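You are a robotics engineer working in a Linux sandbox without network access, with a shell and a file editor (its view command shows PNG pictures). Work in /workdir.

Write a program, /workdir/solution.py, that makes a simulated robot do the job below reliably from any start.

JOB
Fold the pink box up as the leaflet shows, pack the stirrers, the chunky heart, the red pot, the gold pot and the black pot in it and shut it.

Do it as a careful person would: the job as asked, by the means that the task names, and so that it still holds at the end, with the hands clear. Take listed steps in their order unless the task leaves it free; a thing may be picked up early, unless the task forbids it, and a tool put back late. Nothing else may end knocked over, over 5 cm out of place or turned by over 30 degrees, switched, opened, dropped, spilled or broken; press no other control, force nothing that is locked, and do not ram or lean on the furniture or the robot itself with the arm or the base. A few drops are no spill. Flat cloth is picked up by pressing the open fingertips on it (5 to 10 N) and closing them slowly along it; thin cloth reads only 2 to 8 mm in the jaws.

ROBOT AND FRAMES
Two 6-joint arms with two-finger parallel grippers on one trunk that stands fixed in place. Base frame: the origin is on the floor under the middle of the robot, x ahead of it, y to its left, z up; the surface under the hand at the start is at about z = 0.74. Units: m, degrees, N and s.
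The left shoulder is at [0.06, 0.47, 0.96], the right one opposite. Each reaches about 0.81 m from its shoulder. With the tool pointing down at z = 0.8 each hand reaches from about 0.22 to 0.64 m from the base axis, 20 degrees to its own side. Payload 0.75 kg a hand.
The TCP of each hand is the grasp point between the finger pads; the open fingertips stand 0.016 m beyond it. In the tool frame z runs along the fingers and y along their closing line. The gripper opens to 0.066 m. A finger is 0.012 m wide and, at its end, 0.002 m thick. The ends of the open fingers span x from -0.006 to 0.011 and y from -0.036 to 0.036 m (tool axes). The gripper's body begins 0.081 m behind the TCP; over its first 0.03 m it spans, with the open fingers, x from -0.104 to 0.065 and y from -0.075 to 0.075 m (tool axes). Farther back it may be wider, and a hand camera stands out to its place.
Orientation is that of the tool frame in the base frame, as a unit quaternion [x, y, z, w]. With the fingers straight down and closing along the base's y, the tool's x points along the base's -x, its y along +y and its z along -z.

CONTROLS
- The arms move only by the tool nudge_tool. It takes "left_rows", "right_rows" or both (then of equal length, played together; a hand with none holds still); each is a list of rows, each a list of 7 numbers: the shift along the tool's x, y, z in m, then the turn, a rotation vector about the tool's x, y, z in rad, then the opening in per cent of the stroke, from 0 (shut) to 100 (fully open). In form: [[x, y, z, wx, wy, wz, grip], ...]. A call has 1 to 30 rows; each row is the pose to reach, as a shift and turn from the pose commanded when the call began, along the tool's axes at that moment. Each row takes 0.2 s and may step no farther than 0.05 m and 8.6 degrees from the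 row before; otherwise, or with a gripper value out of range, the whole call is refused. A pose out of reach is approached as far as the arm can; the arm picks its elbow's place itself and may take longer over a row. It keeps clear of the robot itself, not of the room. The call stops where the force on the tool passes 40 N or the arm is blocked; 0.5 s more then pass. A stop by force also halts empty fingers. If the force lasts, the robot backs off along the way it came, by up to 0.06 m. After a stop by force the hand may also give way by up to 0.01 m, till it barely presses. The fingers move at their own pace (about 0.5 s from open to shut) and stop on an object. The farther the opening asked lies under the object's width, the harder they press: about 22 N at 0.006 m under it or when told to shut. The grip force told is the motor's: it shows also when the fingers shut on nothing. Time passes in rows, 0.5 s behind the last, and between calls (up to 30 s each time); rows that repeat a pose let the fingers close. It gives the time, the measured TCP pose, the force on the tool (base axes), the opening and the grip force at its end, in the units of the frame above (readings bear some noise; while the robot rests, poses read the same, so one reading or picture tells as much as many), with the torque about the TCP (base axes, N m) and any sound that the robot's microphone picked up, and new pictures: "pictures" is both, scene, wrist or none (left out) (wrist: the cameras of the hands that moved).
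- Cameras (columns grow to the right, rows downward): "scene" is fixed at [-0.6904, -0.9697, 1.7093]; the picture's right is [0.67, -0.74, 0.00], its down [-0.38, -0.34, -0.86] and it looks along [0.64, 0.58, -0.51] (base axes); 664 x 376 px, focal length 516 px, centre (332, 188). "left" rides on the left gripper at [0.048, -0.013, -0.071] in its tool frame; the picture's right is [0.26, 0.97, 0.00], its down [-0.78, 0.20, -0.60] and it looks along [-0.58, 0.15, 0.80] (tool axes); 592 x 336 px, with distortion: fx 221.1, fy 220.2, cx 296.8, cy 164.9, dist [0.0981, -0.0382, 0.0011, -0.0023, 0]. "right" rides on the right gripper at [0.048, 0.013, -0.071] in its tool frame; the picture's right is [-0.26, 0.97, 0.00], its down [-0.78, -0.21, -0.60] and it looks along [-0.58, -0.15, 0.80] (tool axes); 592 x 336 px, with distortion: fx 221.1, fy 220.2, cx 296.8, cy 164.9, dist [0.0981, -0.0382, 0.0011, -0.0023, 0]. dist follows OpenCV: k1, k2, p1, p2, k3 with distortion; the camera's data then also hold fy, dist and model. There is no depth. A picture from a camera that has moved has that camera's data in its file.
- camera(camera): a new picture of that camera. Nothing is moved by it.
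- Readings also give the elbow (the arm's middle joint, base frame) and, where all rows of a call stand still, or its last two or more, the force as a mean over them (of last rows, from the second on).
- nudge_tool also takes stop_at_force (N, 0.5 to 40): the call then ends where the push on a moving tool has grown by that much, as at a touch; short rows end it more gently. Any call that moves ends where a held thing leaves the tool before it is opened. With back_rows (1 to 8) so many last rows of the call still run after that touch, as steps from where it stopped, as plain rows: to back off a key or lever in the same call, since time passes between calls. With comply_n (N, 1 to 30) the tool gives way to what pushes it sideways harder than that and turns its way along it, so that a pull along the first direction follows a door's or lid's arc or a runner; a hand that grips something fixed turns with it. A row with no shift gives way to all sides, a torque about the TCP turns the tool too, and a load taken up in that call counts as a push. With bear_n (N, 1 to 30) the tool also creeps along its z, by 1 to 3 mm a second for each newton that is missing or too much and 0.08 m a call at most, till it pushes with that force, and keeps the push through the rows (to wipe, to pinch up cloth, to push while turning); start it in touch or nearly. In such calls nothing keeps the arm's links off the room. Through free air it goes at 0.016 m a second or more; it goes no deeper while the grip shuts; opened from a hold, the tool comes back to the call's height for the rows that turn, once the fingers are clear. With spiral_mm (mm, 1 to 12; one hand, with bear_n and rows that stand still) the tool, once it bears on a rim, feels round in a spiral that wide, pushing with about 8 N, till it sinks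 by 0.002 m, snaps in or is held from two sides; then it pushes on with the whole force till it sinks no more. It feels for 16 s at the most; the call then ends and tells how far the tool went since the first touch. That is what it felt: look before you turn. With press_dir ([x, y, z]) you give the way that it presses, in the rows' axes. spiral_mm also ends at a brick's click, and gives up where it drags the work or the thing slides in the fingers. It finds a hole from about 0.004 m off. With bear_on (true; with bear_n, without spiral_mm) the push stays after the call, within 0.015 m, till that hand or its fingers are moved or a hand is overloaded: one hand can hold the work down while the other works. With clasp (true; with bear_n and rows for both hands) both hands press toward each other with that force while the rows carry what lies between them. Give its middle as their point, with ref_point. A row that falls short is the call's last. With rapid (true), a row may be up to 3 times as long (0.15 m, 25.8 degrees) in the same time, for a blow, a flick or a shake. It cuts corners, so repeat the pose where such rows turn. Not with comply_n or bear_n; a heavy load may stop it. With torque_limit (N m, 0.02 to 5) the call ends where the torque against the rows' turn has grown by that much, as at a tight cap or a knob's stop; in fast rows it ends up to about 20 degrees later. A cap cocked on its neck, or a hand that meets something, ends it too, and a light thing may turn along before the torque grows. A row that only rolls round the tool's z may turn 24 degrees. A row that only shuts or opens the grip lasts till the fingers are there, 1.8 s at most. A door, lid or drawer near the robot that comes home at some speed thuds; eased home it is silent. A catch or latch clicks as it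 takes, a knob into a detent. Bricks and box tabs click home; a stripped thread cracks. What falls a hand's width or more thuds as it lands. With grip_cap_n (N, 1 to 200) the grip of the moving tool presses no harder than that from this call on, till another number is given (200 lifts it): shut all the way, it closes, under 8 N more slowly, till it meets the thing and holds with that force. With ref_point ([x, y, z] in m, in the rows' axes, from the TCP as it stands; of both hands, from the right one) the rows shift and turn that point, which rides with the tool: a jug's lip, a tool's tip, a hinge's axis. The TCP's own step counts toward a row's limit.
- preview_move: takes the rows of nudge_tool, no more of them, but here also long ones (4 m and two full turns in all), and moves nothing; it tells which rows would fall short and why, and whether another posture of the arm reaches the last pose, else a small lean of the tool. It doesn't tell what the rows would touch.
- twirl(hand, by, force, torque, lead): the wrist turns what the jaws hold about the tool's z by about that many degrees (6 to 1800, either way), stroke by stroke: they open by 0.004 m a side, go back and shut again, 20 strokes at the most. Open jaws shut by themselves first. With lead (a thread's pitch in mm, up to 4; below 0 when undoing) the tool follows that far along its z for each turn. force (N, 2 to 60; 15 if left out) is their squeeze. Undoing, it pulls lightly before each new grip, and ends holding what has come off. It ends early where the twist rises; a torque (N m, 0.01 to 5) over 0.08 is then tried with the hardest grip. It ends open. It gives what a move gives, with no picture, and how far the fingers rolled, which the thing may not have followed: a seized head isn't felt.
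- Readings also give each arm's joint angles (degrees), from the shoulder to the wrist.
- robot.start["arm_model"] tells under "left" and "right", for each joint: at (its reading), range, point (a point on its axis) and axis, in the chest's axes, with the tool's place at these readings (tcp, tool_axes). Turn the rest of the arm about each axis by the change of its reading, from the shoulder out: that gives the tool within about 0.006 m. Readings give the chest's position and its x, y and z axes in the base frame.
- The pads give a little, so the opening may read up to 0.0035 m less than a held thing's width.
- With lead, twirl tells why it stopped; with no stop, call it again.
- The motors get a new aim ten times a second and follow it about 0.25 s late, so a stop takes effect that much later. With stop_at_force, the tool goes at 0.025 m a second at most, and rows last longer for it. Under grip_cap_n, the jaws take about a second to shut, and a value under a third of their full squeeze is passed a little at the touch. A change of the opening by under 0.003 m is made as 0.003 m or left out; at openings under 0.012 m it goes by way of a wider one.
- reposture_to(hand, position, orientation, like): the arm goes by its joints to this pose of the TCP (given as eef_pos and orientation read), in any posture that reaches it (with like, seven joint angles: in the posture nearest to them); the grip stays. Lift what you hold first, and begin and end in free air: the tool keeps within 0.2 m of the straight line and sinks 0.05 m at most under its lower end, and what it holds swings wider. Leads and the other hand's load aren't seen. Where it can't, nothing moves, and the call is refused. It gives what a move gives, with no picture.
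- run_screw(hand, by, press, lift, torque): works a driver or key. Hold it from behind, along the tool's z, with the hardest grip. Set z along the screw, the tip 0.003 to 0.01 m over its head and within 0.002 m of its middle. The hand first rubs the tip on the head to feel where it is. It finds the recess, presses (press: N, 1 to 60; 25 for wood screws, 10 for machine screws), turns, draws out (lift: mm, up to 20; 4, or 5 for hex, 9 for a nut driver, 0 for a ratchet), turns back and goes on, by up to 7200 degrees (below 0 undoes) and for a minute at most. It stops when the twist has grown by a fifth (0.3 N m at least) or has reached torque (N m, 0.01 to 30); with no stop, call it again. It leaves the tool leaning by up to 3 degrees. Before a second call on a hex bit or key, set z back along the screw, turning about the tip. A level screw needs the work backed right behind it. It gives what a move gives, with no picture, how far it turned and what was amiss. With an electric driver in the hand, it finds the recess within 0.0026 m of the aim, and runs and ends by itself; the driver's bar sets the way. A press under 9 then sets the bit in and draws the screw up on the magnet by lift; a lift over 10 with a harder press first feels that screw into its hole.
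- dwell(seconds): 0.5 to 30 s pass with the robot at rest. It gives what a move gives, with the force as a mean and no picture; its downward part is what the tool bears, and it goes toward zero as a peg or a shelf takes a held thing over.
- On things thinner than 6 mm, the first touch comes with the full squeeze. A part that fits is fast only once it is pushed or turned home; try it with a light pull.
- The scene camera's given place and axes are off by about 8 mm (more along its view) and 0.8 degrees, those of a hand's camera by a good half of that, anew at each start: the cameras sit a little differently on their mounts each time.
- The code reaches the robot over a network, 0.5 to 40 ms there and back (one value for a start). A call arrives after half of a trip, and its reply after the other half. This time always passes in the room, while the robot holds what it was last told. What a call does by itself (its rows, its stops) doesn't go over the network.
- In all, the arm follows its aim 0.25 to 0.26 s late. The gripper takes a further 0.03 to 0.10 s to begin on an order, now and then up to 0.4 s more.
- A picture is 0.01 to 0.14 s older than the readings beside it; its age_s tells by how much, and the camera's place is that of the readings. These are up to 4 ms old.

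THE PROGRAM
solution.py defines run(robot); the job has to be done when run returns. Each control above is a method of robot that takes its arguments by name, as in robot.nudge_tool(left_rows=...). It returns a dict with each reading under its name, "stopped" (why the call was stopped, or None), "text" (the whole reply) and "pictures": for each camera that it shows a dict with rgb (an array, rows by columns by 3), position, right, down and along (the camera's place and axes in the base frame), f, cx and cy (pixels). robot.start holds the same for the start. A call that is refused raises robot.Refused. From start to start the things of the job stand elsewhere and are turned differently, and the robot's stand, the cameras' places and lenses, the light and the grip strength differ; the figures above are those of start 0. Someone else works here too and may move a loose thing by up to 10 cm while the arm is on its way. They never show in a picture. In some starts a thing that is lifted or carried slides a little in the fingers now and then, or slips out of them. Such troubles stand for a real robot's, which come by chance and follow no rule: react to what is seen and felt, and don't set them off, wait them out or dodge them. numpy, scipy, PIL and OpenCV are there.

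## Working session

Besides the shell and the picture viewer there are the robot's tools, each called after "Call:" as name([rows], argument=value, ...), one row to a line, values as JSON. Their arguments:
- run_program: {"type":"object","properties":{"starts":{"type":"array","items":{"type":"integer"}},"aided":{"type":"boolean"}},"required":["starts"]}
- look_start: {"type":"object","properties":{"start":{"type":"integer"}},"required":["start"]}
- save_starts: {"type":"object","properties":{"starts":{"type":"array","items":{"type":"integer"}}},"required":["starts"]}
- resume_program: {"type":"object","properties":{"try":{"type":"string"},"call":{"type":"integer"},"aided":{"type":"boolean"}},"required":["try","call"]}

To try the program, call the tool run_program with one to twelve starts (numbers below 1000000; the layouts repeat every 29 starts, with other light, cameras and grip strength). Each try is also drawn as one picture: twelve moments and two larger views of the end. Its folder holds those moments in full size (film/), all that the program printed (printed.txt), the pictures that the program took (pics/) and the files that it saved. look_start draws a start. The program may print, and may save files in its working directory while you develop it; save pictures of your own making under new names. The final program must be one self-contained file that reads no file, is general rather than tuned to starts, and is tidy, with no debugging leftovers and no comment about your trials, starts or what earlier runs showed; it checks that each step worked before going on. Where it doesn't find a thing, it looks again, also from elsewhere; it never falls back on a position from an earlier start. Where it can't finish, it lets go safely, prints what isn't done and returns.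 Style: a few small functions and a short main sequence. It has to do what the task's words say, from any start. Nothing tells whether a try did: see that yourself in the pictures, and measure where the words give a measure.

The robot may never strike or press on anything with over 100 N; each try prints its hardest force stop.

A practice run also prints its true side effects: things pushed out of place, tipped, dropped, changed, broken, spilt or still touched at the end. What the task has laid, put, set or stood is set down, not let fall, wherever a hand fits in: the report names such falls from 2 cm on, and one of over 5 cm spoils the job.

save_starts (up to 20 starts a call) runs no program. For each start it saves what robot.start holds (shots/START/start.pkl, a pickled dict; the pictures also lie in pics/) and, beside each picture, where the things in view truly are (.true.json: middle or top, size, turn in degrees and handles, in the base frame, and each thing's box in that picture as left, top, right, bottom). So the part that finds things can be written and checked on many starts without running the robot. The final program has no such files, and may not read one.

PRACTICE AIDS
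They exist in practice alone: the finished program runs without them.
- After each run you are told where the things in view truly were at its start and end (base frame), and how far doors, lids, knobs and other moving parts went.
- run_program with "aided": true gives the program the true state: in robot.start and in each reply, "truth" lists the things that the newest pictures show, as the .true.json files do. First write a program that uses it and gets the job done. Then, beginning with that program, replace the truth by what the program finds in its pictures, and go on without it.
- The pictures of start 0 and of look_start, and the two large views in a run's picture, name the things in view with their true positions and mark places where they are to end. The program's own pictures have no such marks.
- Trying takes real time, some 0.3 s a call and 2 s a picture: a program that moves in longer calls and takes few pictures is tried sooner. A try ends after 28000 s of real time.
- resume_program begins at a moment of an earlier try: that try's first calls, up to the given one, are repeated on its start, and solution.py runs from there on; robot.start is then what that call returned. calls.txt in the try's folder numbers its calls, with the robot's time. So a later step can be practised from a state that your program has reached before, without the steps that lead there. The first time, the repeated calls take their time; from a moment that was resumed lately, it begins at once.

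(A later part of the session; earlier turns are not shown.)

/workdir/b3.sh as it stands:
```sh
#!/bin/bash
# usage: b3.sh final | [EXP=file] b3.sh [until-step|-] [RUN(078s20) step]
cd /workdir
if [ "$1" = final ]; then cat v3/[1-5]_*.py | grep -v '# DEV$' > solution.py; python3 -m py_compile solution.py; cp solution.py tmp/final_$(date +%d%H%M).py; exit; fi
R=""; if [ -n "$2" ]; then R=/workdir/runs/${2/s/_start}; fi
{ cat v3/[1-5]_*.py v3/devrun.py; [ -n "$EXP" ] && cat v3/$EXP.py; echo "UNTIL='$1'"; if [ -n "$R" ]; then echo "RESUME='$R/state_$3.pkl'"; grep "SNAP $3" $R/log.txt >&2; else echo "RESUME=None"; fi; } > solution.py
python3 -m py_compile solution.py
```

```bash
cd /workdir && sed -n 1130,1330p solution.py; echo ......; sed -n 1530,1660p solution.py
```

```text
def hold_near_wall(rig, frame):
    """The right hand stands the near side wall up, as a stop for the front wall, and presses the box down by it."""
    grip = hand_at(frame @ pose(ry(np.radians(3)), [0.0965, 0, 0]), [0, 0.04, 0.022], slant(-Y, 8), -X)
    rig.swing(rig.right, raised(grip, 0.08), gap=0.054)
    rig.go(rig.right, grip)
    rig.go(rig.right, grip, gap=0, grip_cap_n=200)
    rig.press(rig.right, -15 * Z)


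def astride_front(frame, inward, height, lean, gap):
    """The left hand with its leading fingertip inside the front crease and above the table, all in mm."""
    tilt = rx(np.radians(lean))
    return hand_at(frame, [-0.07, inward / 1000 - 0.0865, height / 1000], tilt @ slant(-X, 10), tilt @ -Y, -gap / 2000)


def roll_over(rig, frame, hooked):
    """The left hand's leading finger lays the inner wall over and down while the other one backs the front wall.

    An inner wall that is `hooked` over already is taken from above. The hand ends pinching both walls; this tells
    whether they lie together."""
    def through(*steps, push=0, speed=0.003):
        for step in steps:
            rig.insist(arm, astride_front(frame, *step), gap=[step[3] / 1000], speed=speed, push=-push * Z)

    arm = rig.left
    if hooked:
        rig.swing(arm, astride_front(frame, -15, 140, 38, 66), gap=STROKE)
        through((-15, 78, 38, 66), (30, 76, 38, 66), (44, 72, 34, 58), speed=0.006)
    else:
        rig.swing(arm, astride_front(frame, -92, 140, 25, 60), gap=0.06)
        through((-92, 76, 25, 60), (-70, 76, 25, 60), (-45, 84, 25, 60), (-14, 94, 25, 60), speed=0.02)
        through((5, 94, 25, 60), (22, 88, 25, 60), (33, 76, 25, 60))
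    through((35, 62, 25, 54), (34, 50, 25, 45), push=10)
    for push in (10, 16, 22):
        through((33, 34, 22, 40), (33, 33, 22, 40), push=push)
        if arm.tip(frame, -arm.gap / 2)[2] < 0.038:
            break
    through((31, 22, 14, 35), (26, 15, 8, 29), (15, 13, 0, 18), push=4)
    for lift in (0, 3, 6):
        rig.insist(arm, astride_front(frame, 8, 13, 0, 9), rows=3, gap=0, grip_cap_n=200, push=lift * Z)
        rig.wait(4)
        if arm.gap < 0.011:
            return True
    return False


def seat_tabs(rig, pinch, top):
    """Under the right hand's press, the left hand's pinch slides the tabs over their slots and lets them drop in."""
    rig.insist(rig.left, pinch, rows=4, gap=0)
    for force in (8, 0, -6):
        rig.insist(rig.right, top, rows=4, push=-force * Z)
        if rig.left.gap < 0.0089:
            break
    rig.insist(rig.right, top, rows=4, push=-31 * Z)
    rig.insist(rig.left, pinch, rows=5, gap=0.014)


def press_tabs(rig, frame):
    """The right hand presses on the double wall's ridge, which it finds by how deep it sinks, till both tabs click."""
    def top(height):
        return hand_at(frame, [0.08, ridge, height], slant(-Y, 20) + slant(-X, 18) + Z, -X - 0.4 * Y)

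    left, right = rig.arms
    pinch, ridge = left.aim, -0.0815
    rig.swing(right, top(0.08), gap=0)
    for _ in range(8):
        rig.insist(right, top(0.064), push=0 * Z)
        rig.insist(left, pinch, rows=3, gap=0.013, push=0 * Z)
        for force in (4, 16, 30):
            rig.insist(right, top(0.055), rows=4, push=-force * Z)
        _, y, z = right.tip(frame)
        if z < 0.048:
            rig.insist(right, raised(right.tool(), 0.068 - z), push=0 * Z)
        else:
            seat_tabs(rig, pinch, top(0.055))
            if rig.clicks >= 2:
                rig.insist(left, pinch, gap=0.02)
                rig.insist(right, top(0.053), rows=4, push=-33 * Z)
                break
        if z < 0.0535:
            ridge += -0.0025 if y > ridge + 0.006 else 0.002
    unpin(rig, right)


def roll_inner_wall(rig, box):
    closed = {"front wall": 90, "wall top": 92, "inner wall": 87, "left side": 90, "right side": 90}
    sprung = [{"front wall": 53, "wall top": top, "inner wall": inner, "left side": 77, "right side": 77}
              for top, inner in ((15, 0), (40, 12), (45, 35), (40, 65))]
    for _ in range(3):
        frame = slide_box(rig, box, 0.386, -0.075)
        hold_near_wall(rig, frame)
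        hooked = box.angles["wall top"] + box.angles.get("inner wall", 0) > 45
        pinched = roll_over(rig, box.look(rig.left, FRONT_VIEW, {"right side": 87}), hooked)
        rig.go(rig.right, rig.right.aim, gap=0.04, push=0 * Z)
        rig.go(rig.right, raised(rig.right.aim, 0.1))
        if pinched:
            press_tabs(rig, frame)
        rig.go(rig.left, rig.left.aim, gap=0.05)
        rig.park(rig.left)
        box.look(rig.right, CREASE_VIEWS["wall top"], closed, *sprung)
        if rig.clicks >= 2 and box.angles["front wall"] > 82:
            box.angles.update(closed)
            return
    raise Trouble("the inner wall's tabs do not click home")


# ----------------------------------------------------------------------------------------- the back wall and the lid

def on_lid(back, lid, along, out=0.0, flap=None):
    """The point (Y, z) on the lid or its flap, `out` beyond its middle plane, for the given angles of the creases."""
    lengths = np.array([0.0512, along] if flap is None else [0.0512, 0.1628, along])
    a = np.radians(np.cumsum([back, lid, flap][:len(lengths)]))
    return 0.0865 + lengths @ np.cos(a) + out * np.sin(a[-1]), CARD / 2 + lengths @ np.sin(a) - out * np.cos(a[-1])


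def lift_lid(rig, frame):
    """The right hand slips a finger under the flap's lifted edge and raises the lid till the back wall is upright."""
    def at(y, z, lean=52):
        return hand_at(frame, [0, y, z], slant(-Y, lean), -Y, -STROKE / 2)

    def under(back, lid):
        return at(*on_lid(back, lid, 0.15, CARD / 2), min(52, 66 - 0.45 * back))

    arm = rig.right
    rig.swing(arm, at(0.365, 0.08), gap=STROKE)
    rig.go(arm, at(0.365, 0.014))
    rig.go(arm, at(0.35, 0.007), at(0.33, 0.007), speed=0.004)
    rig.go(arm, at(0.305, 0.02), under(4, 10), under(14, 12), speed=0.003)
    rig.go(arm, *[under(back, 12) for back in np.linspace(20, 90, 8)], speed=0.008)
    rig.wait(8)
    rig.go(arm, under(78, 6), under(62, 2), under(46, 0), under(30, 0), speed=0.012)
    rig.go(arm, at(0.33, 0.13), at(0.36, 0.22, 45))


def raise_back(rig, box):
    for _ in range(4):
        flap = box.angles.get("lid flap", 0)
        box.look(rig.right, LID_VIEW, *[{"back wall": back, "lid flap": flap} for back in range(0, 50, 7)])
        if box.angles["back wall"] > 30:
            return
        crease(rig, box, "lid flap", 20, 44)
        pin(rig, rig.left, box.place, (-0.025, -0.015), Y - 0.4 * X, 27, 22)
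        lift_lid(rig, box.look(rig.right, CREASE_VIEWS["lid flap"]))
        box.angles["back wall"] = 37
        unpin(rig, rig.left)
        rig.park(rig.left)
    raise Trouble("the back wall does not stay up")


def crease_lid(rig, box):
    """Creases the lid's wings and flap with the box tipped onto its lid, so that the table backs it."""
    slide_box(rig, box, 0.386, -0.075, tipped=True)
    crease(rig, box, "left lid wing", 87, 152)
    slide_box(rig, box, 0.404, -0.08, tipped=True)
    crease(rig, box, "right lid wing", 87, 152)
    crease(rig, box, "lid flap", 50, 103)
    slide_box(rig, box, 0.372, -0.07)
    rig.park(rig.right)


# ------------------------------------------------------------------------------------------------ the things to pack

def arc(x, y, radius, start, end):
    return [(x + radius * np.cos(a), y + radius * np.sin(a)) for a in np.radians(np.arange(start, end + 1, 15))]


class Thing:
    """A thing's look, its grips and its berth in the box, given in mm and degrees.

    It shows its colours, the last one in its middle, between the heights of `band`, and looks the same after a turn
    by `period`. A grip is (x, y, azimuth, roll). The berth is a spot with the hand's lean and azimuth there."""

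    def __init__(self, name, colours, outline, band, period, width, grips, berth):
        self.name, self.colours, self.period = name, colours, period
        self.outline, self.band, self.width = np.array(outline) / 1000, np.array(band) / 1000, width / 1000
        self.grips = [(np.array([x, y]) / 1000, *np.radians([azimuth, roll])) for x, y, azimuth, roll in grips]
        self.spot, (self.lean, self.facing) = np.array(berth[:2]) / 1000, berth[2:]
        rim = np.vstack([np.linspace(a, b, int(np.linalg.norm(b - a) / 0.005) + 1, endpoint=False)
                         for a, b in zip(self.outline, np.roll(self.outline, -1, 0))])
        self.cloud = np.vstack([np.c_[rim * size, np.full(len(rim), self.band[1] * level)]
                                for size, level in ((1, 0.6), (1, 1), (0.5, 1))])

    def stencil(self, yaw, cell):
        """Weights that give 1 on a map of its footprint and 0 on an even one."""
        half = int((np.linalg.norm(self.outline, axis=1).max() + 0.007) / cell)
        inside = np.zeros((2 * half + 1,) * 2, np.uint8)
        corners = self.outline @ rz(yaw)[:2, :2].T / cell + half
        cv2.fillPoly(inside, [np.round(corners * 16).astype(np.int32)], 1, shift=4)
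        ring = (ndimage.distance_transform_edt(inside == 0) * cell < 0.0061) & (inside == 0)
        return (inside / inside.sum() - ring / ring.sum()).astype(np.float32) / 2


def pot(colour, berth):
    grips = [(0, 0, azimuth, 0) for azimuth in range(0, 360, 15)]
    return Thing(f"{colour} pot", [colour], arc(0, 0, 17.3, 0, 345), (20, 31), 0, 35, grips, berth)


THINGS = [Thing("stirrers", ["wood", "teal"], mirrored([(56.5, -10), (56.5, 10)]), (0, 17), 180, 20,
                [(0, 0, azimuth, roll) for azimuth in (0, 180) for roll in (0, -12, 12, -24, 24)], (52, -6, 23, 75)),
          Thing("chunky heart", ["wood"], [(0, -24.7), *arc(11.2, 8.8, 15.8, -45, 120), *arc(-11.2, 8.8, 15.8, 45, 225)],
......

def behind_lid(frame, back, lid, along, lean, out=0.002):
    """The open right hand with one finger on the lid and the other behind the back wall."""
    return hand_at(frame, [0, *on_lid(back, lid, along, out)], slant(-Y, lean), -Y, STROKE / 2)


def before_box(frame, y, z):
    """The shut left hand, pointing at the box from the front."""
    return hand_at(frame, [0, y - 0.002, z], slant(Y, 42), -Y)


def lid_states(*states):
    return [{"back wall": back, "lid": lid, "lid flap": flap} for back, lid, flap in states]


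def lower_lid(rig, box, frame):
    """The right hand brings the lid two thirds of the way down, while the left one keeps the box from sliding."""
    left, right = rig.arms
    front = box.look(left, FRONT_VIEW)
    rig.swing(left, before_box(front, -0.12, 0.1), gap=0)
    rig.go(left, before_box(front, -0.11, 0.042))
    rig.go(left, before_box(front, -0.092, 0.042), speed=0.005)
    back, lid = box.angles["back wall"], box.angles.get("lid", 0)
    path = [step for step in LID_PATH[:-1] if step[0] + step[1] > back + lid + 10] + LID_PATH[-1:]
    along, lean = path[0][2] + 0.01, path[0][3] + 2
    rig.swing(right, behind_lid(frame, back, lid, along + 0.05, lean, 0.025), gap=STROKE)
    rig.go(right, behind_lid(frame, back, lid, along, lean, 0.02))
    rig.go(right, *[behind_lid(frame, *step) for step in [(back, lid, along, lean), *path]], speed=0.005)
    rig.go(left, before_box(front, -0.13, 0.06), before_box(front, -0.15, 0.12))
    box.angles.update({"back wall": 90, "lid": 61})


def tuck_flap(rig, box, frame, more):
    """The left hand pushes the flap in behind the front wall while the lid goes down; tells whether it is in."""
    def at(lid, flap, along, out=0.0012):
        return before_box(front, *on_lid(90, lid, along, out, flap))

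    def push(lid, flap, force):
        return force * front[:3, :3] @ rx(np.radians(90 + lid + flap))[:, 2]

    left, right = rig.arms
    front = box.look(left, FLAP_VIEW, *lid_states(*[(90, lid, box.angles["lid flap"]) for lid in (52, 61, 70)]))
    start, rest = box.angles["back wall"] + box.angles["lid"] - 90, box.angles["lid flap"]
    rig.swing(left, at(start, rest, 0.032, 0.04), gap=0)
    rig.go(left, at(start, rest, 0.032, 0.013))
    rig.go(left, *[at(start + 1, flap, 0.032) for flap in np.linspace(rest, 85, 4)], speed=0.004, push=push(start, 85, 3))
    steps = [(start + 3, 103, 0.031, 32), (70, 112 + more, 0.03, 30),
             (75, 114 + more, 0.028, 28), (80, 111 + more, 0.024, 26)]
    rig.move({left: [at(lid, flap, along) for lid, flap, along, _ in steps],
              right: [behind_lid(frame, 89, lid + 4, 0.06, lean) for lid, _, _, lean in steps]},
             pushes={left: push(80, 100, 5)}, speed=0.005)
    rig.go(left, before_box(front, -0.1, 0.07), push=0 * Z, speed=0.01)
    rig.go(left, before_box(front, -0.14, 0.11))
    box.look(left, FLAP_VIEW, *lid_states((88, 83, 92), (90, 74, 89), (88, 82, 60), (88, 88, 88)))
    y, z = on_lid(box.angles["back wall"], box.angles["lid"], PANELS["lid flap"].width, flap=box.angles["lid flap"])
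    return y > -0.084 and z < 0.05


def get_flap_in(rig, box, frame):
    """Tucks the flap in; where it lands on the front wall, the lid is let up and the flap bent further."""
    for more in (0, 6, 12):
        if tuck_flap(rig, box, frame, more):
            return
        rig.go(rig.right, behind_lid(frame, *LID_PATH[-1]), speed=0.004)
        box.angles["lid flap"] = 60
    raise Trouble("the lid's flap does not go in")


def press_lid(rig, box, frame):
    """The left hand presses the lid home and holds it till its creases have set."""
    left, right = rig.arms
    rig.swing(left, before_box(box.place, -0.06, 0.115), gap=0)
    rig.go(left, before_box(box.place, -0.06, 0.054), speed=0.004, push=-5 * Z)
    rig.press(left, -10 * Z)
    rig.wait(9)
    rig.go(right, *[raised(shifted(right.aim, back * frame[:3, 1]), up) for back, up in ((0.006, 0.006), (0.02, 0.16))])
    unpin(rig, left)


def shut_lid(rig, box):
    for _ in range(3):
        states = (box.angles["back wall"], box.angles.get("lid", 0)), (55, 35), (55, 55)
        guesses = [{"back wall": back + more, "lid": lid} for more in (-7, 0, 7) for back, lid in states]
        frame = box.look(rig.right, LID_VIEW, *guesses)
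        if box.angles["back wall"] + box.angles["lid"] < 160:
            lower_lid(rig, box, frame)
            get_flap_in(rig, box, frame)
        press_lid(rig, box, frame)
        rig.park(rig.right)
        box.look(rig.left, FLAP_VIEW, *lid_states((88, 94, 85), (88, 83, 92), (88, 70, 65), (88, 55, 60), (55, 55, 60)))
        if box.angles["back wall"] + box.angles["lid"] > 176:
            rig.park(rig.left)
            return
    raise Trouble("the lid does not stay shut")


# ----------------------------------------------------------------------------------------------------------- the job

STEPS = [raise_sides, fold_ears, raise_front, roll_inner_wall, raise_back, crease_lid, pack_things, shut_lid]


def let_go(rig):
    """Sets down what is carried, opens the fingers and takes both hands away."""
    rig.regain(rig.arms)
    for arm in rig.arms[::-1]:
        with suppress(Trouble, rig.robot.Refused):
            if arm.squeeze > 5 and arm.gap > 0.015 and arm.aim[2, 3] > TABLE + CARRY:
                rig.go(arm, raised(arm.aim, TABLE + 0.02 - arm.aim[2, 3]), speed=0.005, stop_at_force=15)
            rig.go(arm, arm.aim, arm.aim, gap=min(STROKE, arm.gap + 0.012), push=0 * Z)
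            rig.park(arm)


def carry_out(step, rig, box):
    """Does a step; after trouble it begins once more with free hands."""
    try:
        step(rig, box)
    except (Trouble, rig.robot.Refused):
        let_go(rig)
        step(rig, box)


def run(robot):
    rig, todo = Rig(robot), list(STEPS)
    try:
        box = Box(rig, calibrate(rig))
        while todo:
            carry_out(todo[0], rig, box)
            todo.pop(0)
    except Exception as trouble:
        let_go(rig)
        print(f"Stopped: {trouble}. Not done:", ", ".join(step.__name__.replace("_", " ") for step in todo))
```

```bash
cd /workdir && cat tmp/seq.py; ls runs/101_start170/pics | grep png | tr '\n' ' '; echo; grep camera runs/101_start170/calls.txt | awk '{printf "%s:%s ", $1,$2}'
```

```text
"""Montage of the pictures of a run: seq.py RUNDIR first last [cols] [scale]"""
import sys,glob,cv2,numpy as np,os
num=lambda p:int(os.path.basename(p).split('_')[0])
ps=sorted((p for p in glob.glob('runs/'+sys.argv[1]+'/pics/*.png') if int(sys.argv[2])<=num(p)<=int(sys.argv[3])),key=num)
k=int(sys.argv[4]) if len(sys.argv)>4 else 4; s=float(sys.argv[5]) if len(sys.argv)>5 else 0.6
tiles=[]
for p in ps:
    t=cv2.resize(cv2.imread(p),(int(592*s),int(336*s)),interpolation=cv2.INTER_AREA); cv2.putText(t,os.path.basename(p)[:-4],(4,18),0,0.6,(0,255,255),2); tiles.append(t)
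while len(tiles)%k: tiles.append(tiles[0]*0)
cv2.imwrite('tmp/m.png',np.vstack([np.hstack(tiles[i:i+k]) for i in range(0,len(tiles),k)]))
000_left.png 000_right.png 000_scene.png 006_right.png 008_right.png 011_right.png 013_right.png 016_right.png 021_left.png 024_left.png 026_left.png 029_left.png 031_left.png 035_right.png 038_right.png 060_right.png 080_right.png 098_right.png 101_right.png 110_right.png 112_right.png 127_right.png 147_right.png 165_right.png 182_right.png 199_right.png 201_right.png 209_right.png 212_right.png 229_right.png 242_right.png 246_right.png 263_right.png 276_right.png 283_right.png 300_right.png 306_left.png 318_right.png 320_right.png 329_right.png 336_left.png 376_right.png 378_right.png 380_right.png 398_right.png 405_right.png 421_right.png 423_right.png 431_right.png 433_right.png 447_right.png 463_right.png 481_right.png 496_right.png 512_right.png 514_right.png 522_right.png 524_right.png 537_right.png 539_right.png 541_right.png 543_right.png 545_right.png 547_right.png 550_right.png 564_right.png 566_right.png 582_right.png 584_right.png 586_right.png 594_right.png 597_left.png 599_left.png 601_left.png 603_left.png 605_left.png 607_left.png 609_left.png 612_left.png 624_left.png 626_left.png 628_left.png 630_left.png 632_left.png 645_left.png 647_left.png 649_left.png 651_left.png 653_left.png 655_left.png 657_left.png 659_left.png 661_left.png 663_left.png 675_left.png 677_left.png 679_left.png 681_left.png 683_left.png 694_left.png 696_left.png 698_left.png 700_left.png 702_left.png 714_left.png 716_left.png 719_right.png 721_left.png 732_left.png 740_left.png 751_left.png 753_left.png 755_left.png 757_left.png 759_left.png 761_left.png 769_right.png 780_left.png 782_left.png 784_left.png 786_left.png 788_left.png 790_left.png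 
5:8.0 7:10.4 9:16.1 11:18.9 13:23.2 17:30.6 19:35.1 21:39.6 23:42.8 25:47.2 28:54.2 30:58.4 47:93.1 63:120.7 78:151.8 80:154.3 88:167.6 90:169.8 103:191.6 120:227.1 136:255.2 151:285.8 166:315.2 168:317.6 176:328.2 178:330.6 193:367.5 205:403.6 209:408.6 224:444.5 236:480.7 242:491.8 258:524.3 264:535.5 275:568.5 277:574.0 285:585.4 292:598.7 330:658.7 332:663.5 334:669.4 351:707.5 357:718.6 372:769.2 374:773.3 382:785.1 384:790.1 397:818.2 412:849.2 429:890.8 444:926.9 459:961.2 461:966.0 469:978.3 471:983.1 483:1010.4 485:1019.9 487:1026.3 489:1031.5 491:1037.3 493:1043.5 495:1049.7 509:1078.7 511:1084.8 526:1119.9 528:1125.2 530:1130.2 538:1144.9 541:1149.9 543:1153.0 545:1155.9 547:1159.0 549:1162.0 551:1166.7 553:1170.8 555:1177.3 567:1201.3 569:1205.3 571:1210.0 573:1214.0 575:1221.4 587:1245.7 589:1251.5 591:1254.6 593:1259.3 595:1262.3 597:1265.5 599:1270.3 601:1275.1 603:1279.3 605:1285.6 616:1307.4 618:1311.5 620:1316.1 622:1321.6 624:1327.9 635:1349.6 637:1353.7 639:1358.2 641:1360.7 643:1365.3 654:1385.3 656:1389.4 659:1396.2 661:1401.1 672:1431.5 680:1447.0 690:1473.5 692:1479.6 694:1485.6 696:1491.4 698:1495.8 700:1501.1 708:1514.4 718:1546.5 720:1552.2 722:1558.2 724:1564.1 726:1569.4 728:1574.8 
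```

```bash
cd /workdir && python3 tmp/seq.py 101_start170 376 594 6 0.5
```

```text
(no output)
```

View /workdir/tmp/m.png

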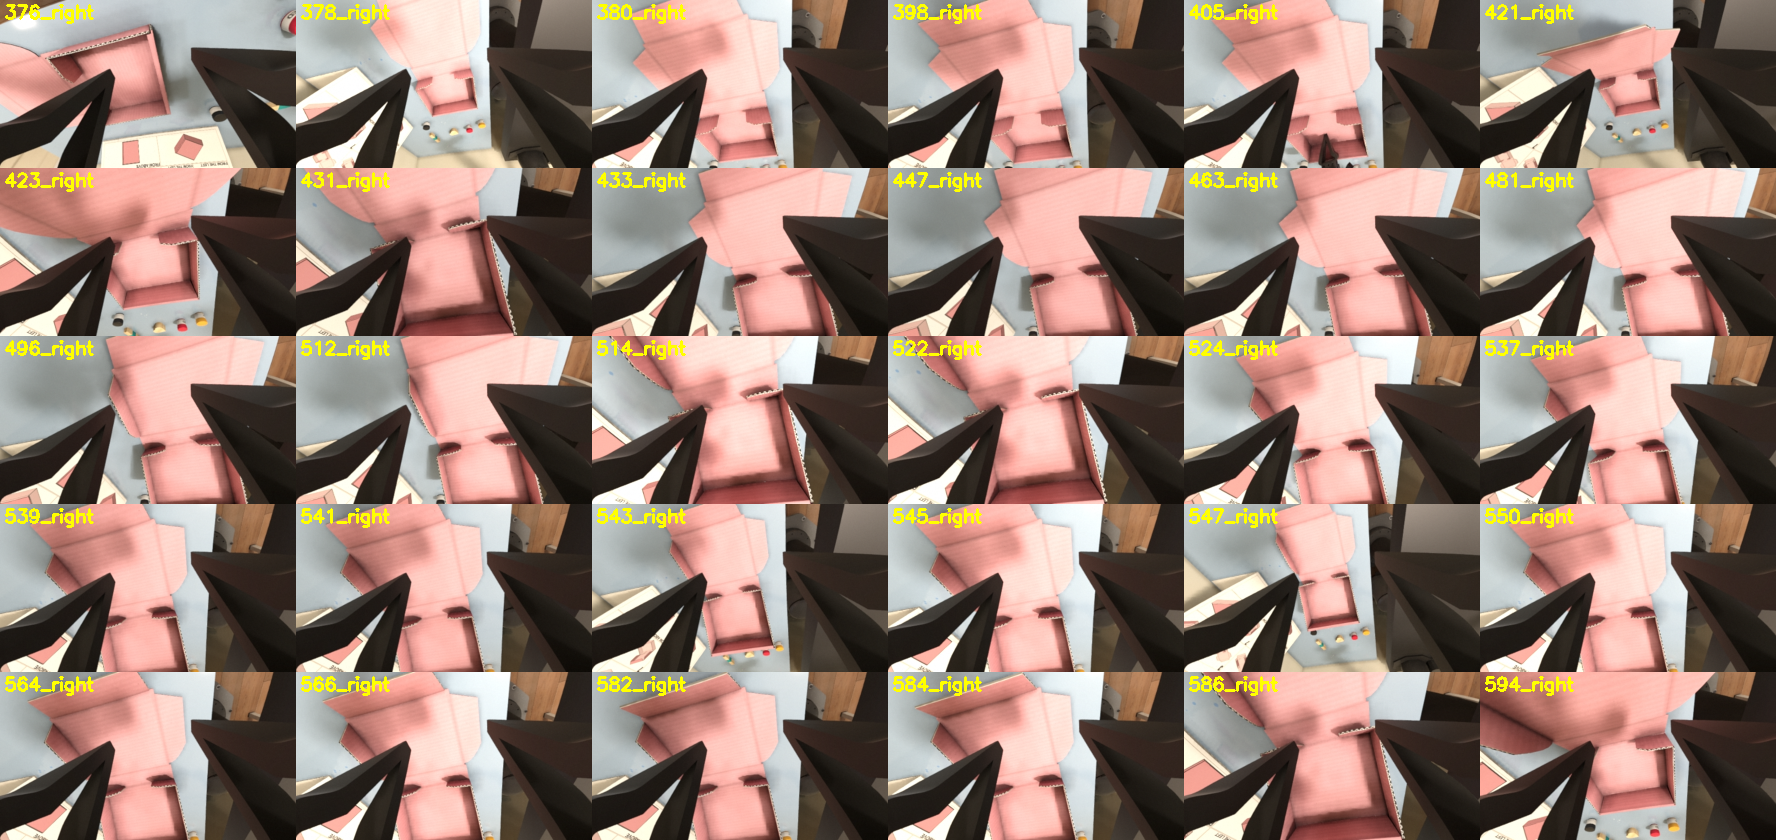

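```bash
cd /workdir && cat v3/devrun.py && ./b3.sh -
```

```text
# ---------------------------------------------------------------- DEV
import os, traceback, time, pickle
LOGF = []
def log(*a):
    LOGF.append(" ".join(str(x) for x in a))
np.set_printoptions(precision=4, suppress=True, linewidth=200)
TRUTH = {}
class Proxy:
    def __init__(s, robot, n=0):
        s.robot, s.n, s.start, s.Refused, s.last, s.hist, s.short = robot, n, robot.start, robot.Refused, robot.start, [], 0
    def __getattr__(s, name):
        def f(**kw):
            s.n += 1
            r = s.last = getattr(s.robot, name)(**kw)
            TRUTH.update({x["name"].replace("pink box ", ""): x for x in r.get("truth") or []})
            if r.get("stopped"): log("STOP", s.n, r["stopped"][:90])
            if "out of reach" in r["text"]:
                s.short += 1; log("SHORT", s.n, [l[:150] for l in r["text"].split("\n") if "out of reach" in l])
            if r.get("heard"): log("HEARD", s.n, r["heard"])
            s.hist.append((s.n, name, {k: v for k, v in r.items() if k != "pictures"}))
            return r
        return f
def short(n): return "".join(w[0] for w in n.split()).upper()
LAST = {}
def changes():
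    out = []
    for k, x in sorted(TRUTH.items()):
        if "now" in x and abs(x["now"] - LAST.get(k, 0)) > 2.5:
            LAST[k] = x["now"]; out.append(f"{short(k)}={x['now']:.0f}")
    return " ".join(out)
def planar(T): return np.array([T[0, 3], T[1, 3], np.arctan2(T[1, 0], T[0, 0]) % (2 * np.pi)])
def tru(rig, tag="", minor=False):
    b = TRUTH.get("pink box")
    log(f"[{rig.robot.n}]", tag, changes(), f"t{b['tilt']}" if b and b["tilt"] else "")
MIDS = {"pink box": (0, 0), "right side": (122.2, 0), "left side": (-122.2, 0), "front wall": (0, -112), "back wall": (0, 112), "lid": (0, 219), "inner wall": (0, -169), "wall top": (0, -141),
        "right front ear": (122.9, -113), "left front ear": (-122.9, -113), "right back ear": (122.9, 113), "left back ear": (-122.9, 113)}
def true_box(rig):
    t = {x["name"].replace("pink box ", ""): x for x in rig.robot.last.get("truth") or []}
    b = t.get("pink box") or TRUTH.get("pink box")
    if b is None: return None
    ks = [k for k in MIDS if k in t and abs(t[k]["centre"][2] - 0.7412) < 0.002]
    if len(ks) < 3 or "lid" not in ks: return flat(*b["centre"][:2], np.radians(b["yaw"]))
    A = np.array([MIDS[k] for k in ks]) / 1e3; B = np.array([t[k]["centre"][:2] for k in ks])
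    a, bb = (A - A.mean(0)) @ [1, 1j], (B - B.mean(0)) @ [1, 1j]
    yaw = np.angle((bb * a.conj()).sum())
    return flat(*(B.mean(0) - rz(yaw)[:2, :2] @ A.mean(0)), yaw)
SHOTS, SWINGS = [], []
def keep(rig, v, tag, **more):
    SHOTS.append(dict(tag=tag, n=rig.robot.n, pic=v.pic, cam=v.camera(), truth=dict(TRUTH), box=true_box(rig), tools=[(a.tool(), a.gap) for a in rig.arms], hand=v.arm.hand if v.arm else "scene", **more))
def note(box, view, fit, guesses):
    rig = box.rig
    keep(rig, view, "box", place=box.place, angles=dict(box.angles), guesses=guesses)
    T = true_box(rig)
    e = "" if T is None else ((planar(fit.place) - planar(T)) * [1e3, 1e3, 57.3]).round().astype(int)
    bad = " ".join(f"{short(k)}:{a:.0f}/{TRUTH[k]['now']:.0f}" if k in TRUTH else f"{short(k)}:{a:.0f}" for k, a in fit.angles.items() if guesses and k in guesses[0] or k in TRUTH and abs(a - TRUTH[k]["now"]) > 6)
    changes()
    log(f"[{rig.robot.n}] #{len(SHOTS) - 1}{view.arm.hand[0] if view.arm else 's'} {fit.share:.2f}", (planar(fit.place) * [1e3, 1e3, 57.3]).round().astype(int), e, bad)
def noted(rig, view, thing, seen):
    keep(rig, view, "thing " + thing.name)
    out = []
    for t, (sc, T) in seen.items():
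        x = TRUTH.get(t.name)
        if t is thing or sc > 0.66 and x and np.linalg.norm(T[:2, 3] - x["centre"][:2]) > 0.02:
            e = "" if x is None else (((T[:2, 3] - x["centre"][:2]) * 1e3).round().astype(int), x["tilt"])
            out.append(f"{t.name[:4]} {sc:.2f} {(T[:2, 3] * 1e3).round().astype(int)} {e}".replace("array", ""))
    log(f"[{rig.robot.n}] #{len(SHOTS) - 1}", *out)
def snapshot(rig, box, name):
    robot, rig.robot = rig.robot, None
    pickle.dump((robot.n, rig, box, TRUTH), open(f"state_{name}.pkl", "wb"))
    rig.robot = robot
    log("== SNAP", name, robot.n)
def run(robot):
    import sys, types
    mod = sys.modules.setdefault(Arm.__module__, types.ModuleType(Arm.__module__))
    for k, v in list(globals().items()):
        if isinstance(v, type): setattr(mod, k, v)
    t0 = time.time()
    robot = Proxy(robot)
    try:
        names = [s.__name__ for s in STEPS]
        if RESUME:
            robot.n, rig, box, t = pickle.load(open(RESUME, "rb"))
            TRUTH.update(t); changes()
            rig.robot = robot
            for a in rig.arms: a.note(robot.start)
            rig.regain(rig.arms)
            first = names.index(RESUME.split("state_")[1][:-4])
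        else:
            rig, first = Rig(robot), 0
            box = Box(rig, calibrate(rig))
        for step in STEPS[first:]:
            snapshot(rig, box, step.__name__)
            if step.__name__ == UNTIL: break
            carry_out(step, rig, box)
        print("ended")
    except Exception:
        log(traceback.format_exc()[-900:]); print(traceback.format_exc()[-70:])
    log("real", round(time.time() - t0), "cpu", round(time.process_time()))
    open("log.txt", "w").write("\n".join(LOGF) + "\n")
    pickle.dump(SWINGS, open("swings.pkl", "wb")); pickle.dump(robot.hist, open("hist.pkl", "wb")); pickle.dump(SHOTS, open("shots.pkl", "wb"))
def st(rig, frame, tag):
    l, r = rig.arms
    if "wall top" not in TRUTH: return
    T = {k: TRUTH[k]["now"] for k in ("front wall", "wall top", "inner wall", "left side", "right side")}
    log(f"[{rig.robot.n}]", tag, " ".join(f"{short(k)}{v:.0f}" for k, v in T.items()), "t", TRUTH["pink box"]["tilt"], "L", (l.tip(frame) * 1e3).round(), round(l.gap * 1e3, 1), l.squeeze, "R", (r.tip(frame) * 1e3).round(1), r.force[2])

def end(rig, box): pass
STEPS.append(end)

def sl(rig, frame):
    r = rig.right
    T = {k: TRUTH[k]["now"] for k in ("back wall", "lid", "lid flap") if k in TRUTH}
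    log(f"[{rig.robot.n}]", " ".join(f"{short(k)}{v:.0f}" for k, v in T.items()), "t", TRUTH["pink box"]["tilt"], "R", (r.tip(frame, -STROKE / 2) * 1e3).round(), r.force.round())
```

Call:
run_program(starts=[170], aided=true)

```text
start 170: the program ran to its end; ended at 1544 s after 730 calls; force stops 0; side effects: none; picture: runs/102_start170/film.png
truly, at the start (base frame, m): pink box middle [0.377, -0.043, 0.741], turned -170.0 degrees; stirrers middle [0.579, 0.313, 0.748], turned -80.0 degrees; pink box inside top [0.378, -0.045, 0.743], turned -170.0 degrees; chunky heart middle [0.443, 0.277, 0.749], turned -122.0 degrees; red pot middle [0.353, 0.252, 0.755], turned -69.0 degrees; gold pot middle [0.283, 0.216, 0.755], turned -89.0 degrees; black pot middle [0.57, 0.146, 0.755], turned -161.0 degrees; pink box front wall middle [0.357, 0.067, 0.741], turned to -0.0 degrees (shut 90.0, open 0.0); pink box right side middle [0.257, -0.065, 0.741], turned to 0.0 degrees (shut 90.0, open 0.0); pink box wall top middle [0.352, 0.096, 0.741], turned to -0.0 degrees (shut 90.0, open 0.0); pink box back wall middle [0.397, -0.154, 0.741], turned to -0.0 degrees (shut 90.0, open 0.0); pink box right front ear middle [0.237, 0.046, 0.741], turned to -0.0 degrees (shut 90.0, open 0.0); pink box left side middle [0.498, -0.021, 0.741], turned to 0.0 degrees (shut 90.0, open 0.0); pink box inner wall middle [0.347, 0.124, 0.741], turned to -0.0 degrees (shut 90.0, open 0.0); pink box right back ear middle [0.277, -0.175, 0.741], turned to 0.0 degrees (shut 90.0, open 0.0); pink box left front ear middle [0.477, 0.089, 0.741], turned to -0.0 degrees (shut 90.0, open 0.0)
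truly, at the end (base frame, m): pink box back wall middle [0.374, -0.15, 0.767], turned to 87.6 degrees (shut 90.0, open 0.0); pink box lid middle [0.374, -0.069, 0.789], turned to 94.7 degrees (shut 90.0, open 0.0); pink box wall top middle [0.374, 0.021, 0.793], turned to 89.0 degrees (shut 90.0, open 0.0); pink box right lid wing middle [0.281, -0.067, 0.769], turned to 88.1 degrees (shut 90.0, open 0.0); pink box right side middle [0.277, -0.062, 0.767], turned to 89.7 degrees (shut 90.0, open 0.0); pink box front wall middle [0.374, 0.025, 0.767], turned to 89.4 degrees (shut 90.0, open 0.0); pink box inner wall middle [0.374, 0.017, 0.768], turned to 90.2 degrees (shut 90.0, open 0.0); pink box left side middle [0.47, -0.062, 0.767], turned to 89.7 degrees (shut 90.0, open 0.0)
truly, parts that move: pink box front wall turns from 90 (shut) to 0 (open) degrees: -0 at the start, -1.9 to 92.6 on the way, 89.4 at the end; pink box right side turns from 90 (shut) to 0 (open) degrees: 0 at the start, 0 to 129.9 on the way, 89.7 at the end; pink box wall top turns from 90 (shut) to 0 (open) degrees: -0 at the start, -0.1 to 92.6 on the way, 89 at the end; pink box back wall turns from 90 (shut) to 0 (open) degrees: -0 at the start, -1 to 90.5 on the way, 87.6 at the end; pink box right front ear turns from 90 (shut) to 0 (open) degrees: -0 at the start, -0.5 to 147.8 on the way, 89.6 at the end; pink box left side turns from 90 (shut) to 0 (open) degrees: 0 at the start, 0 to 140.9 on the way, 89.7 at the end; pink box inner wall turns from 90 (shut) to 0 (open) degrees: -0 at the start, -1.2 to 109.7 on the way, 90.2 at the end; pink box right back ear turns from 90 (shut) to 0 (open) degrees: 0 at the start, -0.2 to 147.7 on the way, 89.5 at the end
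ended
```

```bash
cd /workdir && grep -E "^\[[0-9]+\] #[0-9]+[rl] |SNAP" runs/102_start170/log.txt | cut -c1-130; ls tmp/*.py | tr '\n' ' '; cat v3/dev.py 2>/dev/null | head -60
```

```text
== SNAP raise_sides 28
[30] #0r 0.72 [378 -47 190] [ 0 -4  0] RS:3/0
[47] #1r 0.80 [384 -45 190] [ 0 -4  0] RS:27/25
[63] #2r 0.83 [392 -40 190] [ 0 -4  0] RS:49/48
[78] #3r 0.84 [399 -36 190] [ 0 -4  0] RS:74/73
[80] #4r 0.72 [399 -36 190] [ 1 -4  0] 
[88] #5r 0.85 [ 347 -194  181] [-1 -4  0] 
[90] #6r 0.86 [ 348 -193  181] [ 0 -3  0] LS:0/0
[103] #7r 0.85 [ 348 -192  181] [-1 -4  0] LS:4/4
[120] #8r 0.76 [ 345 -193  180] [-1 -4  0] LS:27/26
[133] #9r 0.80 [ 344 -192  180] [-1 -3  0] LS:40/40
[148] #10r 0.80 [ 341 -191  181] [-1 -3  0] LS:68/68
[163] #11r 0.76 [ 338 -190  181] [-1 -4  0] LS:83/84
[165] #12r 0.85 [ 338 -190  181] [-1 -4  0] 
[173] #13r 0.84 [ 361 -201  180] [-2 -4  0] 
== SNAP fold_ears 173
[175] #14r 0.86 [ 362 -200  180] [-1 -3  0] 
[190] #15r 0.88 [ 364 -202  181] [-1 -4  0] LBE:86/87
[202] #16r 0.82 [ 367 -201  182] [-1 -4  0] LFE:90/87
[206] #17r 0.88 [ 367 -200  182] [ 0 -4  0] 
[221] #18r 0.83 [ 368 -201  181] [ 0 -4  0] RFE:90/88
[233] #19r 0.81 [ 367 -201  181] [-1 -4  0] RBE:87/88
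== SNAP raise_front 237
[239] #20r 0.80 [ 365 -200  181] [-3 -3  0] WT:1/-0
[255] #21r 0.66 [ 364 -206  182] [-4 -4  0] WT:7/9
[271] #22r 0.80 [ 366 -208  182] [-3 -4  0] WT:16/15
[277] #23l 0.85 [ 366 -207  182] [-4 -3  0] 
[288] #24r 0.76 [ 367 -209  182] [-3 -5  0] FW:53/52
== SNAP roll_inner_wall 288
[290] #25r 0.74 [ 369 -208  182] [-1 -4  0] 
[298] #26r 0.74 [388 -75 180] [-1 -3  0] 
[305] #27l 0.69 [387 -77 180] [-2 -6 -1] RS:87/86
[343] #28r 0.82 [387 -76 180] [-1 -2  0] RS:90/90 LS:90/90 WT:96/93 FW:89/90 IW:88/86
== SNAP raise_back 343
[345] #29r 0.69 [388 -78 180] [ 0 -4  0] BW:-0/-0 LF:-1/-0
[347] #30r 0.67 [387 -78 180] [-1 -4  0] LF:-1/-0
[364] #31r 0.64 [387 -75 180] [-2 -4  0] LF:27/27
[370] #32r 0.60 [387 -74 180] [-1 -4  0] 
[385] #33r 0.81 [389 -75 180] [ 1 -5  0] BW:38/38 LF:26/27
== SNAP crease_lid 385
[387] #34r 0.77 [388 -73 180] [ 0 -3  0] T:0 BW:38/38
[395] #35r 0.72 [388 -74 180] [ 0 14 -1] T:1 BW:38/37
[397] #36r 0.63 [388 -74 180] [ 0 14 -1] LLW:-1/0
[409] #37r 0.58 [387 -73 180] [ 0 14  0] LLW:-1/0
[422] #38r 0.56 [387 -73 180] [ 0 13  0] LLW:2/3
[439] #39r 0.54 [386 -74 180] [ 0 12  0] LLW:35/28
[441] #40r 0.56 [386 -73 180] [ 0 13  0] LLW:28/28
[458] #41r 0.62 [381 -73 180] [-1 12  0] LLW:43/42
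[473] #42r 0.61 [381 -72 180] [ 0 13 -1] LLW:87/87
[475] #43r 0.73 [382 -72 179] [ 1 13 -1] T:1 BW:37/35
[483] #44r 0.71 [408 -80 179] [ 1 13 -1] T:1 BW:37/36
[485] #45r 0.71 [407 -82 180] [ 0 11  0] RLW:-1/0
[502] #46r 0.79 [407 -82 180] [ 0 11  0] RLW:29/29
[517] #47r 0.78 [408 -81 180] [-1 11  0] RLW:47/47
[532] #48r 0.79 [411 -80 180] [ 0 11  0] RLW:90/88
[534] #49r 0.78 [410 -80 180] [-1 11  0] LF:27/27
[548] #50r 0.78 [411 -79 180] [-1 11  0] LF:37/38
[563] #51r 0.80 [411 -77 180] [-2 12  0] LF:59/59
[565] #52r 0.75 [414 -77 180] [ 1 12  0] T:1 BW:35/34
[573] #53r 0.82 [373 -69 180] [-1 -3  0] T:0 BW:34/35
== SNAP pack_things 574
[586] #59l 0.83 [373 -69 180] [-1 -3  0] 
[602] #62l 0.75 [372 -69 180] [-2 -3  0] 
[606] #64l 0.77 [372 -69 180] [-2 -3  0] 
[622] #67l 0.74 [372 -69 180] [-2 -3  0] 
[628] #70l 0.74 [372 -69 180] [-2 -3  0] 
[639] #73l 0.77 [372 -69 180] [-2 -3  0] 
[654] #76l 0.77 [372 -69 180] [-2 -3  0] 
[658] #78l 0.75 [372 -69 180] [-2 -3  0] 
[673] #81l 0.75 [372 -69 180] [-2 -3  0] 
[677] #83l 0.77 [372 -69 180] [-2 -3  0] 
[692] #86l 0.77 [372 -69 180] [-2 -3  0] 
== SNAP shut_lid 695
[697] #88r 0.83 [375 -70 180] [ 1 -4  0] BW:35/35 L:-1/-1
[699] #89l 0.76 [373 -69 180] [-1 -3  0] 
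[710] #90l 0.73 [372 -67 180] [-2 -3  0] LBE:84/90 BW:90/90 LF:59/59 L:60/60
[718] #91l 0.72 [372 -67 180] [-2 -3  0] BW:86/86 LF:94/92 L:82/81
[728] #92l 0.78 [372 -65 180] [-2 -3  0] BW:87/88 LF:92/85 L:93/95
== SNAP end 730
tmp/a.py tmp/a1.py tmp/a10.py tmp/a2.py tmp/a3.py tmp/a4.py tmp/a5.py tmp/a6.py tmp/a7.py tmp/a8.py tmp/a9.py tmp/c1.py tmp/c2.py tmp/chk.py tmp/chk2.py tmp/cov.py tmp/cov2.py tmp/cov3.py tmp/end.py tmp/f0.py tmp/f1.py tmp/ff.py tmp/final_252112.py tmp/final_252128.py tmp/final_252224.py tmp/final_252340.py tmp/final_260010.py tmp/final_260119.py tmp/final_cand_100.py tmp/final_ok_079.py tmp/final_ok_085.py tmp/final_ok_092.py tmp/final_ok_100.py tmp/fl.py tmp/fo.py tmp/fs.py tmp/fs0.py tmp/h.py tmp/h1.py tmp/i1.py tmp/i2.py tmp/i3.py tmp/i4.py tmp/i5.py tmp/i6.py tmp/k1.py tmp/k2.py tmp/k3.py tmp/k4.py tmp/l1.py tmp/near.py tmp/ov.py tmp/p1.py tmp/p2.py tmp/p3.py tmp/pk.py tmp/r1.py tmp/s1.py tmp/seq.py tmp/seq2.py tmp/slot.py tmp/srch.py tmp/strk.py tmp/sub.py tmp/t.py tmp/t1.py tmp/v1.py tmp/v2.py tmp/v3.py tmp/v4.py tmp/v5.py tmp/wb.py tmp/wb2.py import json,glob,sys,os,time,pickle
from PIL import Image
def load(names):
    for f in names.split(): exec(compile(open(f'/workdir/v3/{f}.py').read(),f,'exec'),globals())
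load('1_arms 2_see 3_fold 4_pack 5_shut')
np.set_printoptions(precision=4,suppress=True,linewidth=200)
log=print
def shots(run): return pickle.load(open(glob.glob(f'/workdir/runs/{run}_start*/shots.pkl')[0],'rb'))
def angles_of(s): return {k:v['now'] for k,v in s['truth'].items() if 'now' in v}
log=print; tru=note=noted=lambda *a,**k:None
class FakeArm:
    def __init__(s,shot):
        tool,s.gap=shot['tools'][shot['hand']=='right']; s.mount=inv(tool)@shot['cam']; s.error=np.zeros(15); s.q=None; s.balance=shot.get("balance",np.ones(3))
def view_of(s):
    v=View(s['pic'],None if s['hand']=='scene' else FakeArm(s)); v.camera=lambda: s['cam']; return v
def draw(v,T,angles,fit=None,k=1.5):
    Ts=frames(angles); o,p,al,ac=visible_edges(Ts,T[:3,3],1/v.pic['f']); P=placed(Ts[o],p); ok=v.shows(T,P)
    im=cv2.resize(v.pic['rgb'],None,fx=k,fy=k,interpolation=cv2.INTER_CUBIC)
    for a in v.pixels(T,P[ok]): cv2.circle(im,tuple(((a+.5)*k-.5).round().astype(int)),1,(0,0,255),-1)
    if fit:
        for a,c in zip(fit.match.found,fit.close): cv2.circle(im,tuple(((a+.5)*k-.5).round().astype(int)),1,(0,255,0) if c else (255,255,0),-1)
    return im[::-1,::-1] if v.arm else im
def save(ims,cols=2):
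    h,w=max(i.shape[0] for i in ims),max(i.shape[1] for i in ims); M=np.zeros((h*((len(ims)+cols-1)//cols),w*min(cols,len(ims)),3),np.uint8)
    for i,im in enumerate(ims): M[h*(i//cols):h*(i//cols)+im.shape[0],w*(i%cols):w*(i%cols)+im.shape[1]]=im
    Image.fromarray(M).save('/workdir/tmp/m.png')
def truth(s):
    allt={}
    for c in ['scene','left','right']:
        for t in json.load(open(f'/workdir/shots/{s}/pics/000_{c}.true.json'))['things']: allt[t['name']]=t
    return allt
def truebox(s):
    t=truth(s); b=t['pink box']
    a=np.array(t['pink box right side']['centre'])-np.array(t['pink box left side']['centre']) if 'pink box left side' in t and 'pink box right side' in t else None
    return flat(*b['centre'][:2],np.arctan2(a[1],a[0]) if a is not None else np.radians(b['yaw']))
def start(s): return pickle.load(open(f'/workdir/shots/{s}/start.pkl','rb'))
def planar(T): return np.array([T[0, 3], T[1, 3], np.arctan2(T[1, 0], T[0, 0]) % (2 * np.pi)])
def err(A,B): return ((planar(A)-planar(B))*[1e3,1e3,57.3]).round().astype(int)
def balls(hand,T,gap=0.0):
    b=[(0.004,s*(gap/2+0.002+0.2*d),0.016-d,0.005+0.22*d) for s in(-1,1) for d in np.arange(0,0.09,0.015)]
    b+=[(0,y,-0.1,0.022) for y in np.linspace(-0.055,0.055,6)]+[(x,y,-0.1,0.024) for x in(-0.04,-0.08) for y in (-0.012,0.012)]+[(0.05,0,-0.085,0.025)]
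    b+=[(0,0,z,0.035) for z in(-0.13,-0.16,-0.2)]
    b=np.array(b); P=np.c_[apply(T,b[:,:3]),b[:,3]]
    q=ik(hand,T)
    if q is None: return None
    e=SHOULDER[hand]+rz(SIGN[hand]*q[0])@ry(q[1]+UPPER_LEAN)[:,2]*UPPER; w=T[:3,3]-HAND*T[:3,2]
    return np.r_[P,[[*(w+(e-w)*t),0.035] for t in np.linspace(0,1,10)]]
def clear(TL,TR,gl=0.0,gr=0.0):
    a,b=balls('left',TL,gl),balls('right',TR,gr)
    if a is None or b is None: return np.nan
    return round(1e3*(np.linalg.norm(a[:,None,:3]-b[None,:,:3],axis=2)-a[:,None,3]-b[None,:,3]).min())
def Q(hand,T):
    q=ik(hand,T); return None if q is None else np.degrees(q).round()
def hist(run): return pickle.load(open(glob.glob(f'/workdir/runs/{run}_start*/hist.pkl')[0],'rb'))
def state(run,name):
    sys.modules['<run_path>']=sys.modules['__main__']
    return pickle.load(open(glob.glob(f'/workdir/runs/{run}_start*/state_{name}.pkl')[0],'rb'))
def trace(run,name,a,b,hand,names=(),off=0):
    n,rig,box,_=state(run,name); arm=rig.arms[hand=='right']
    for k,c,r in hist(run):
```

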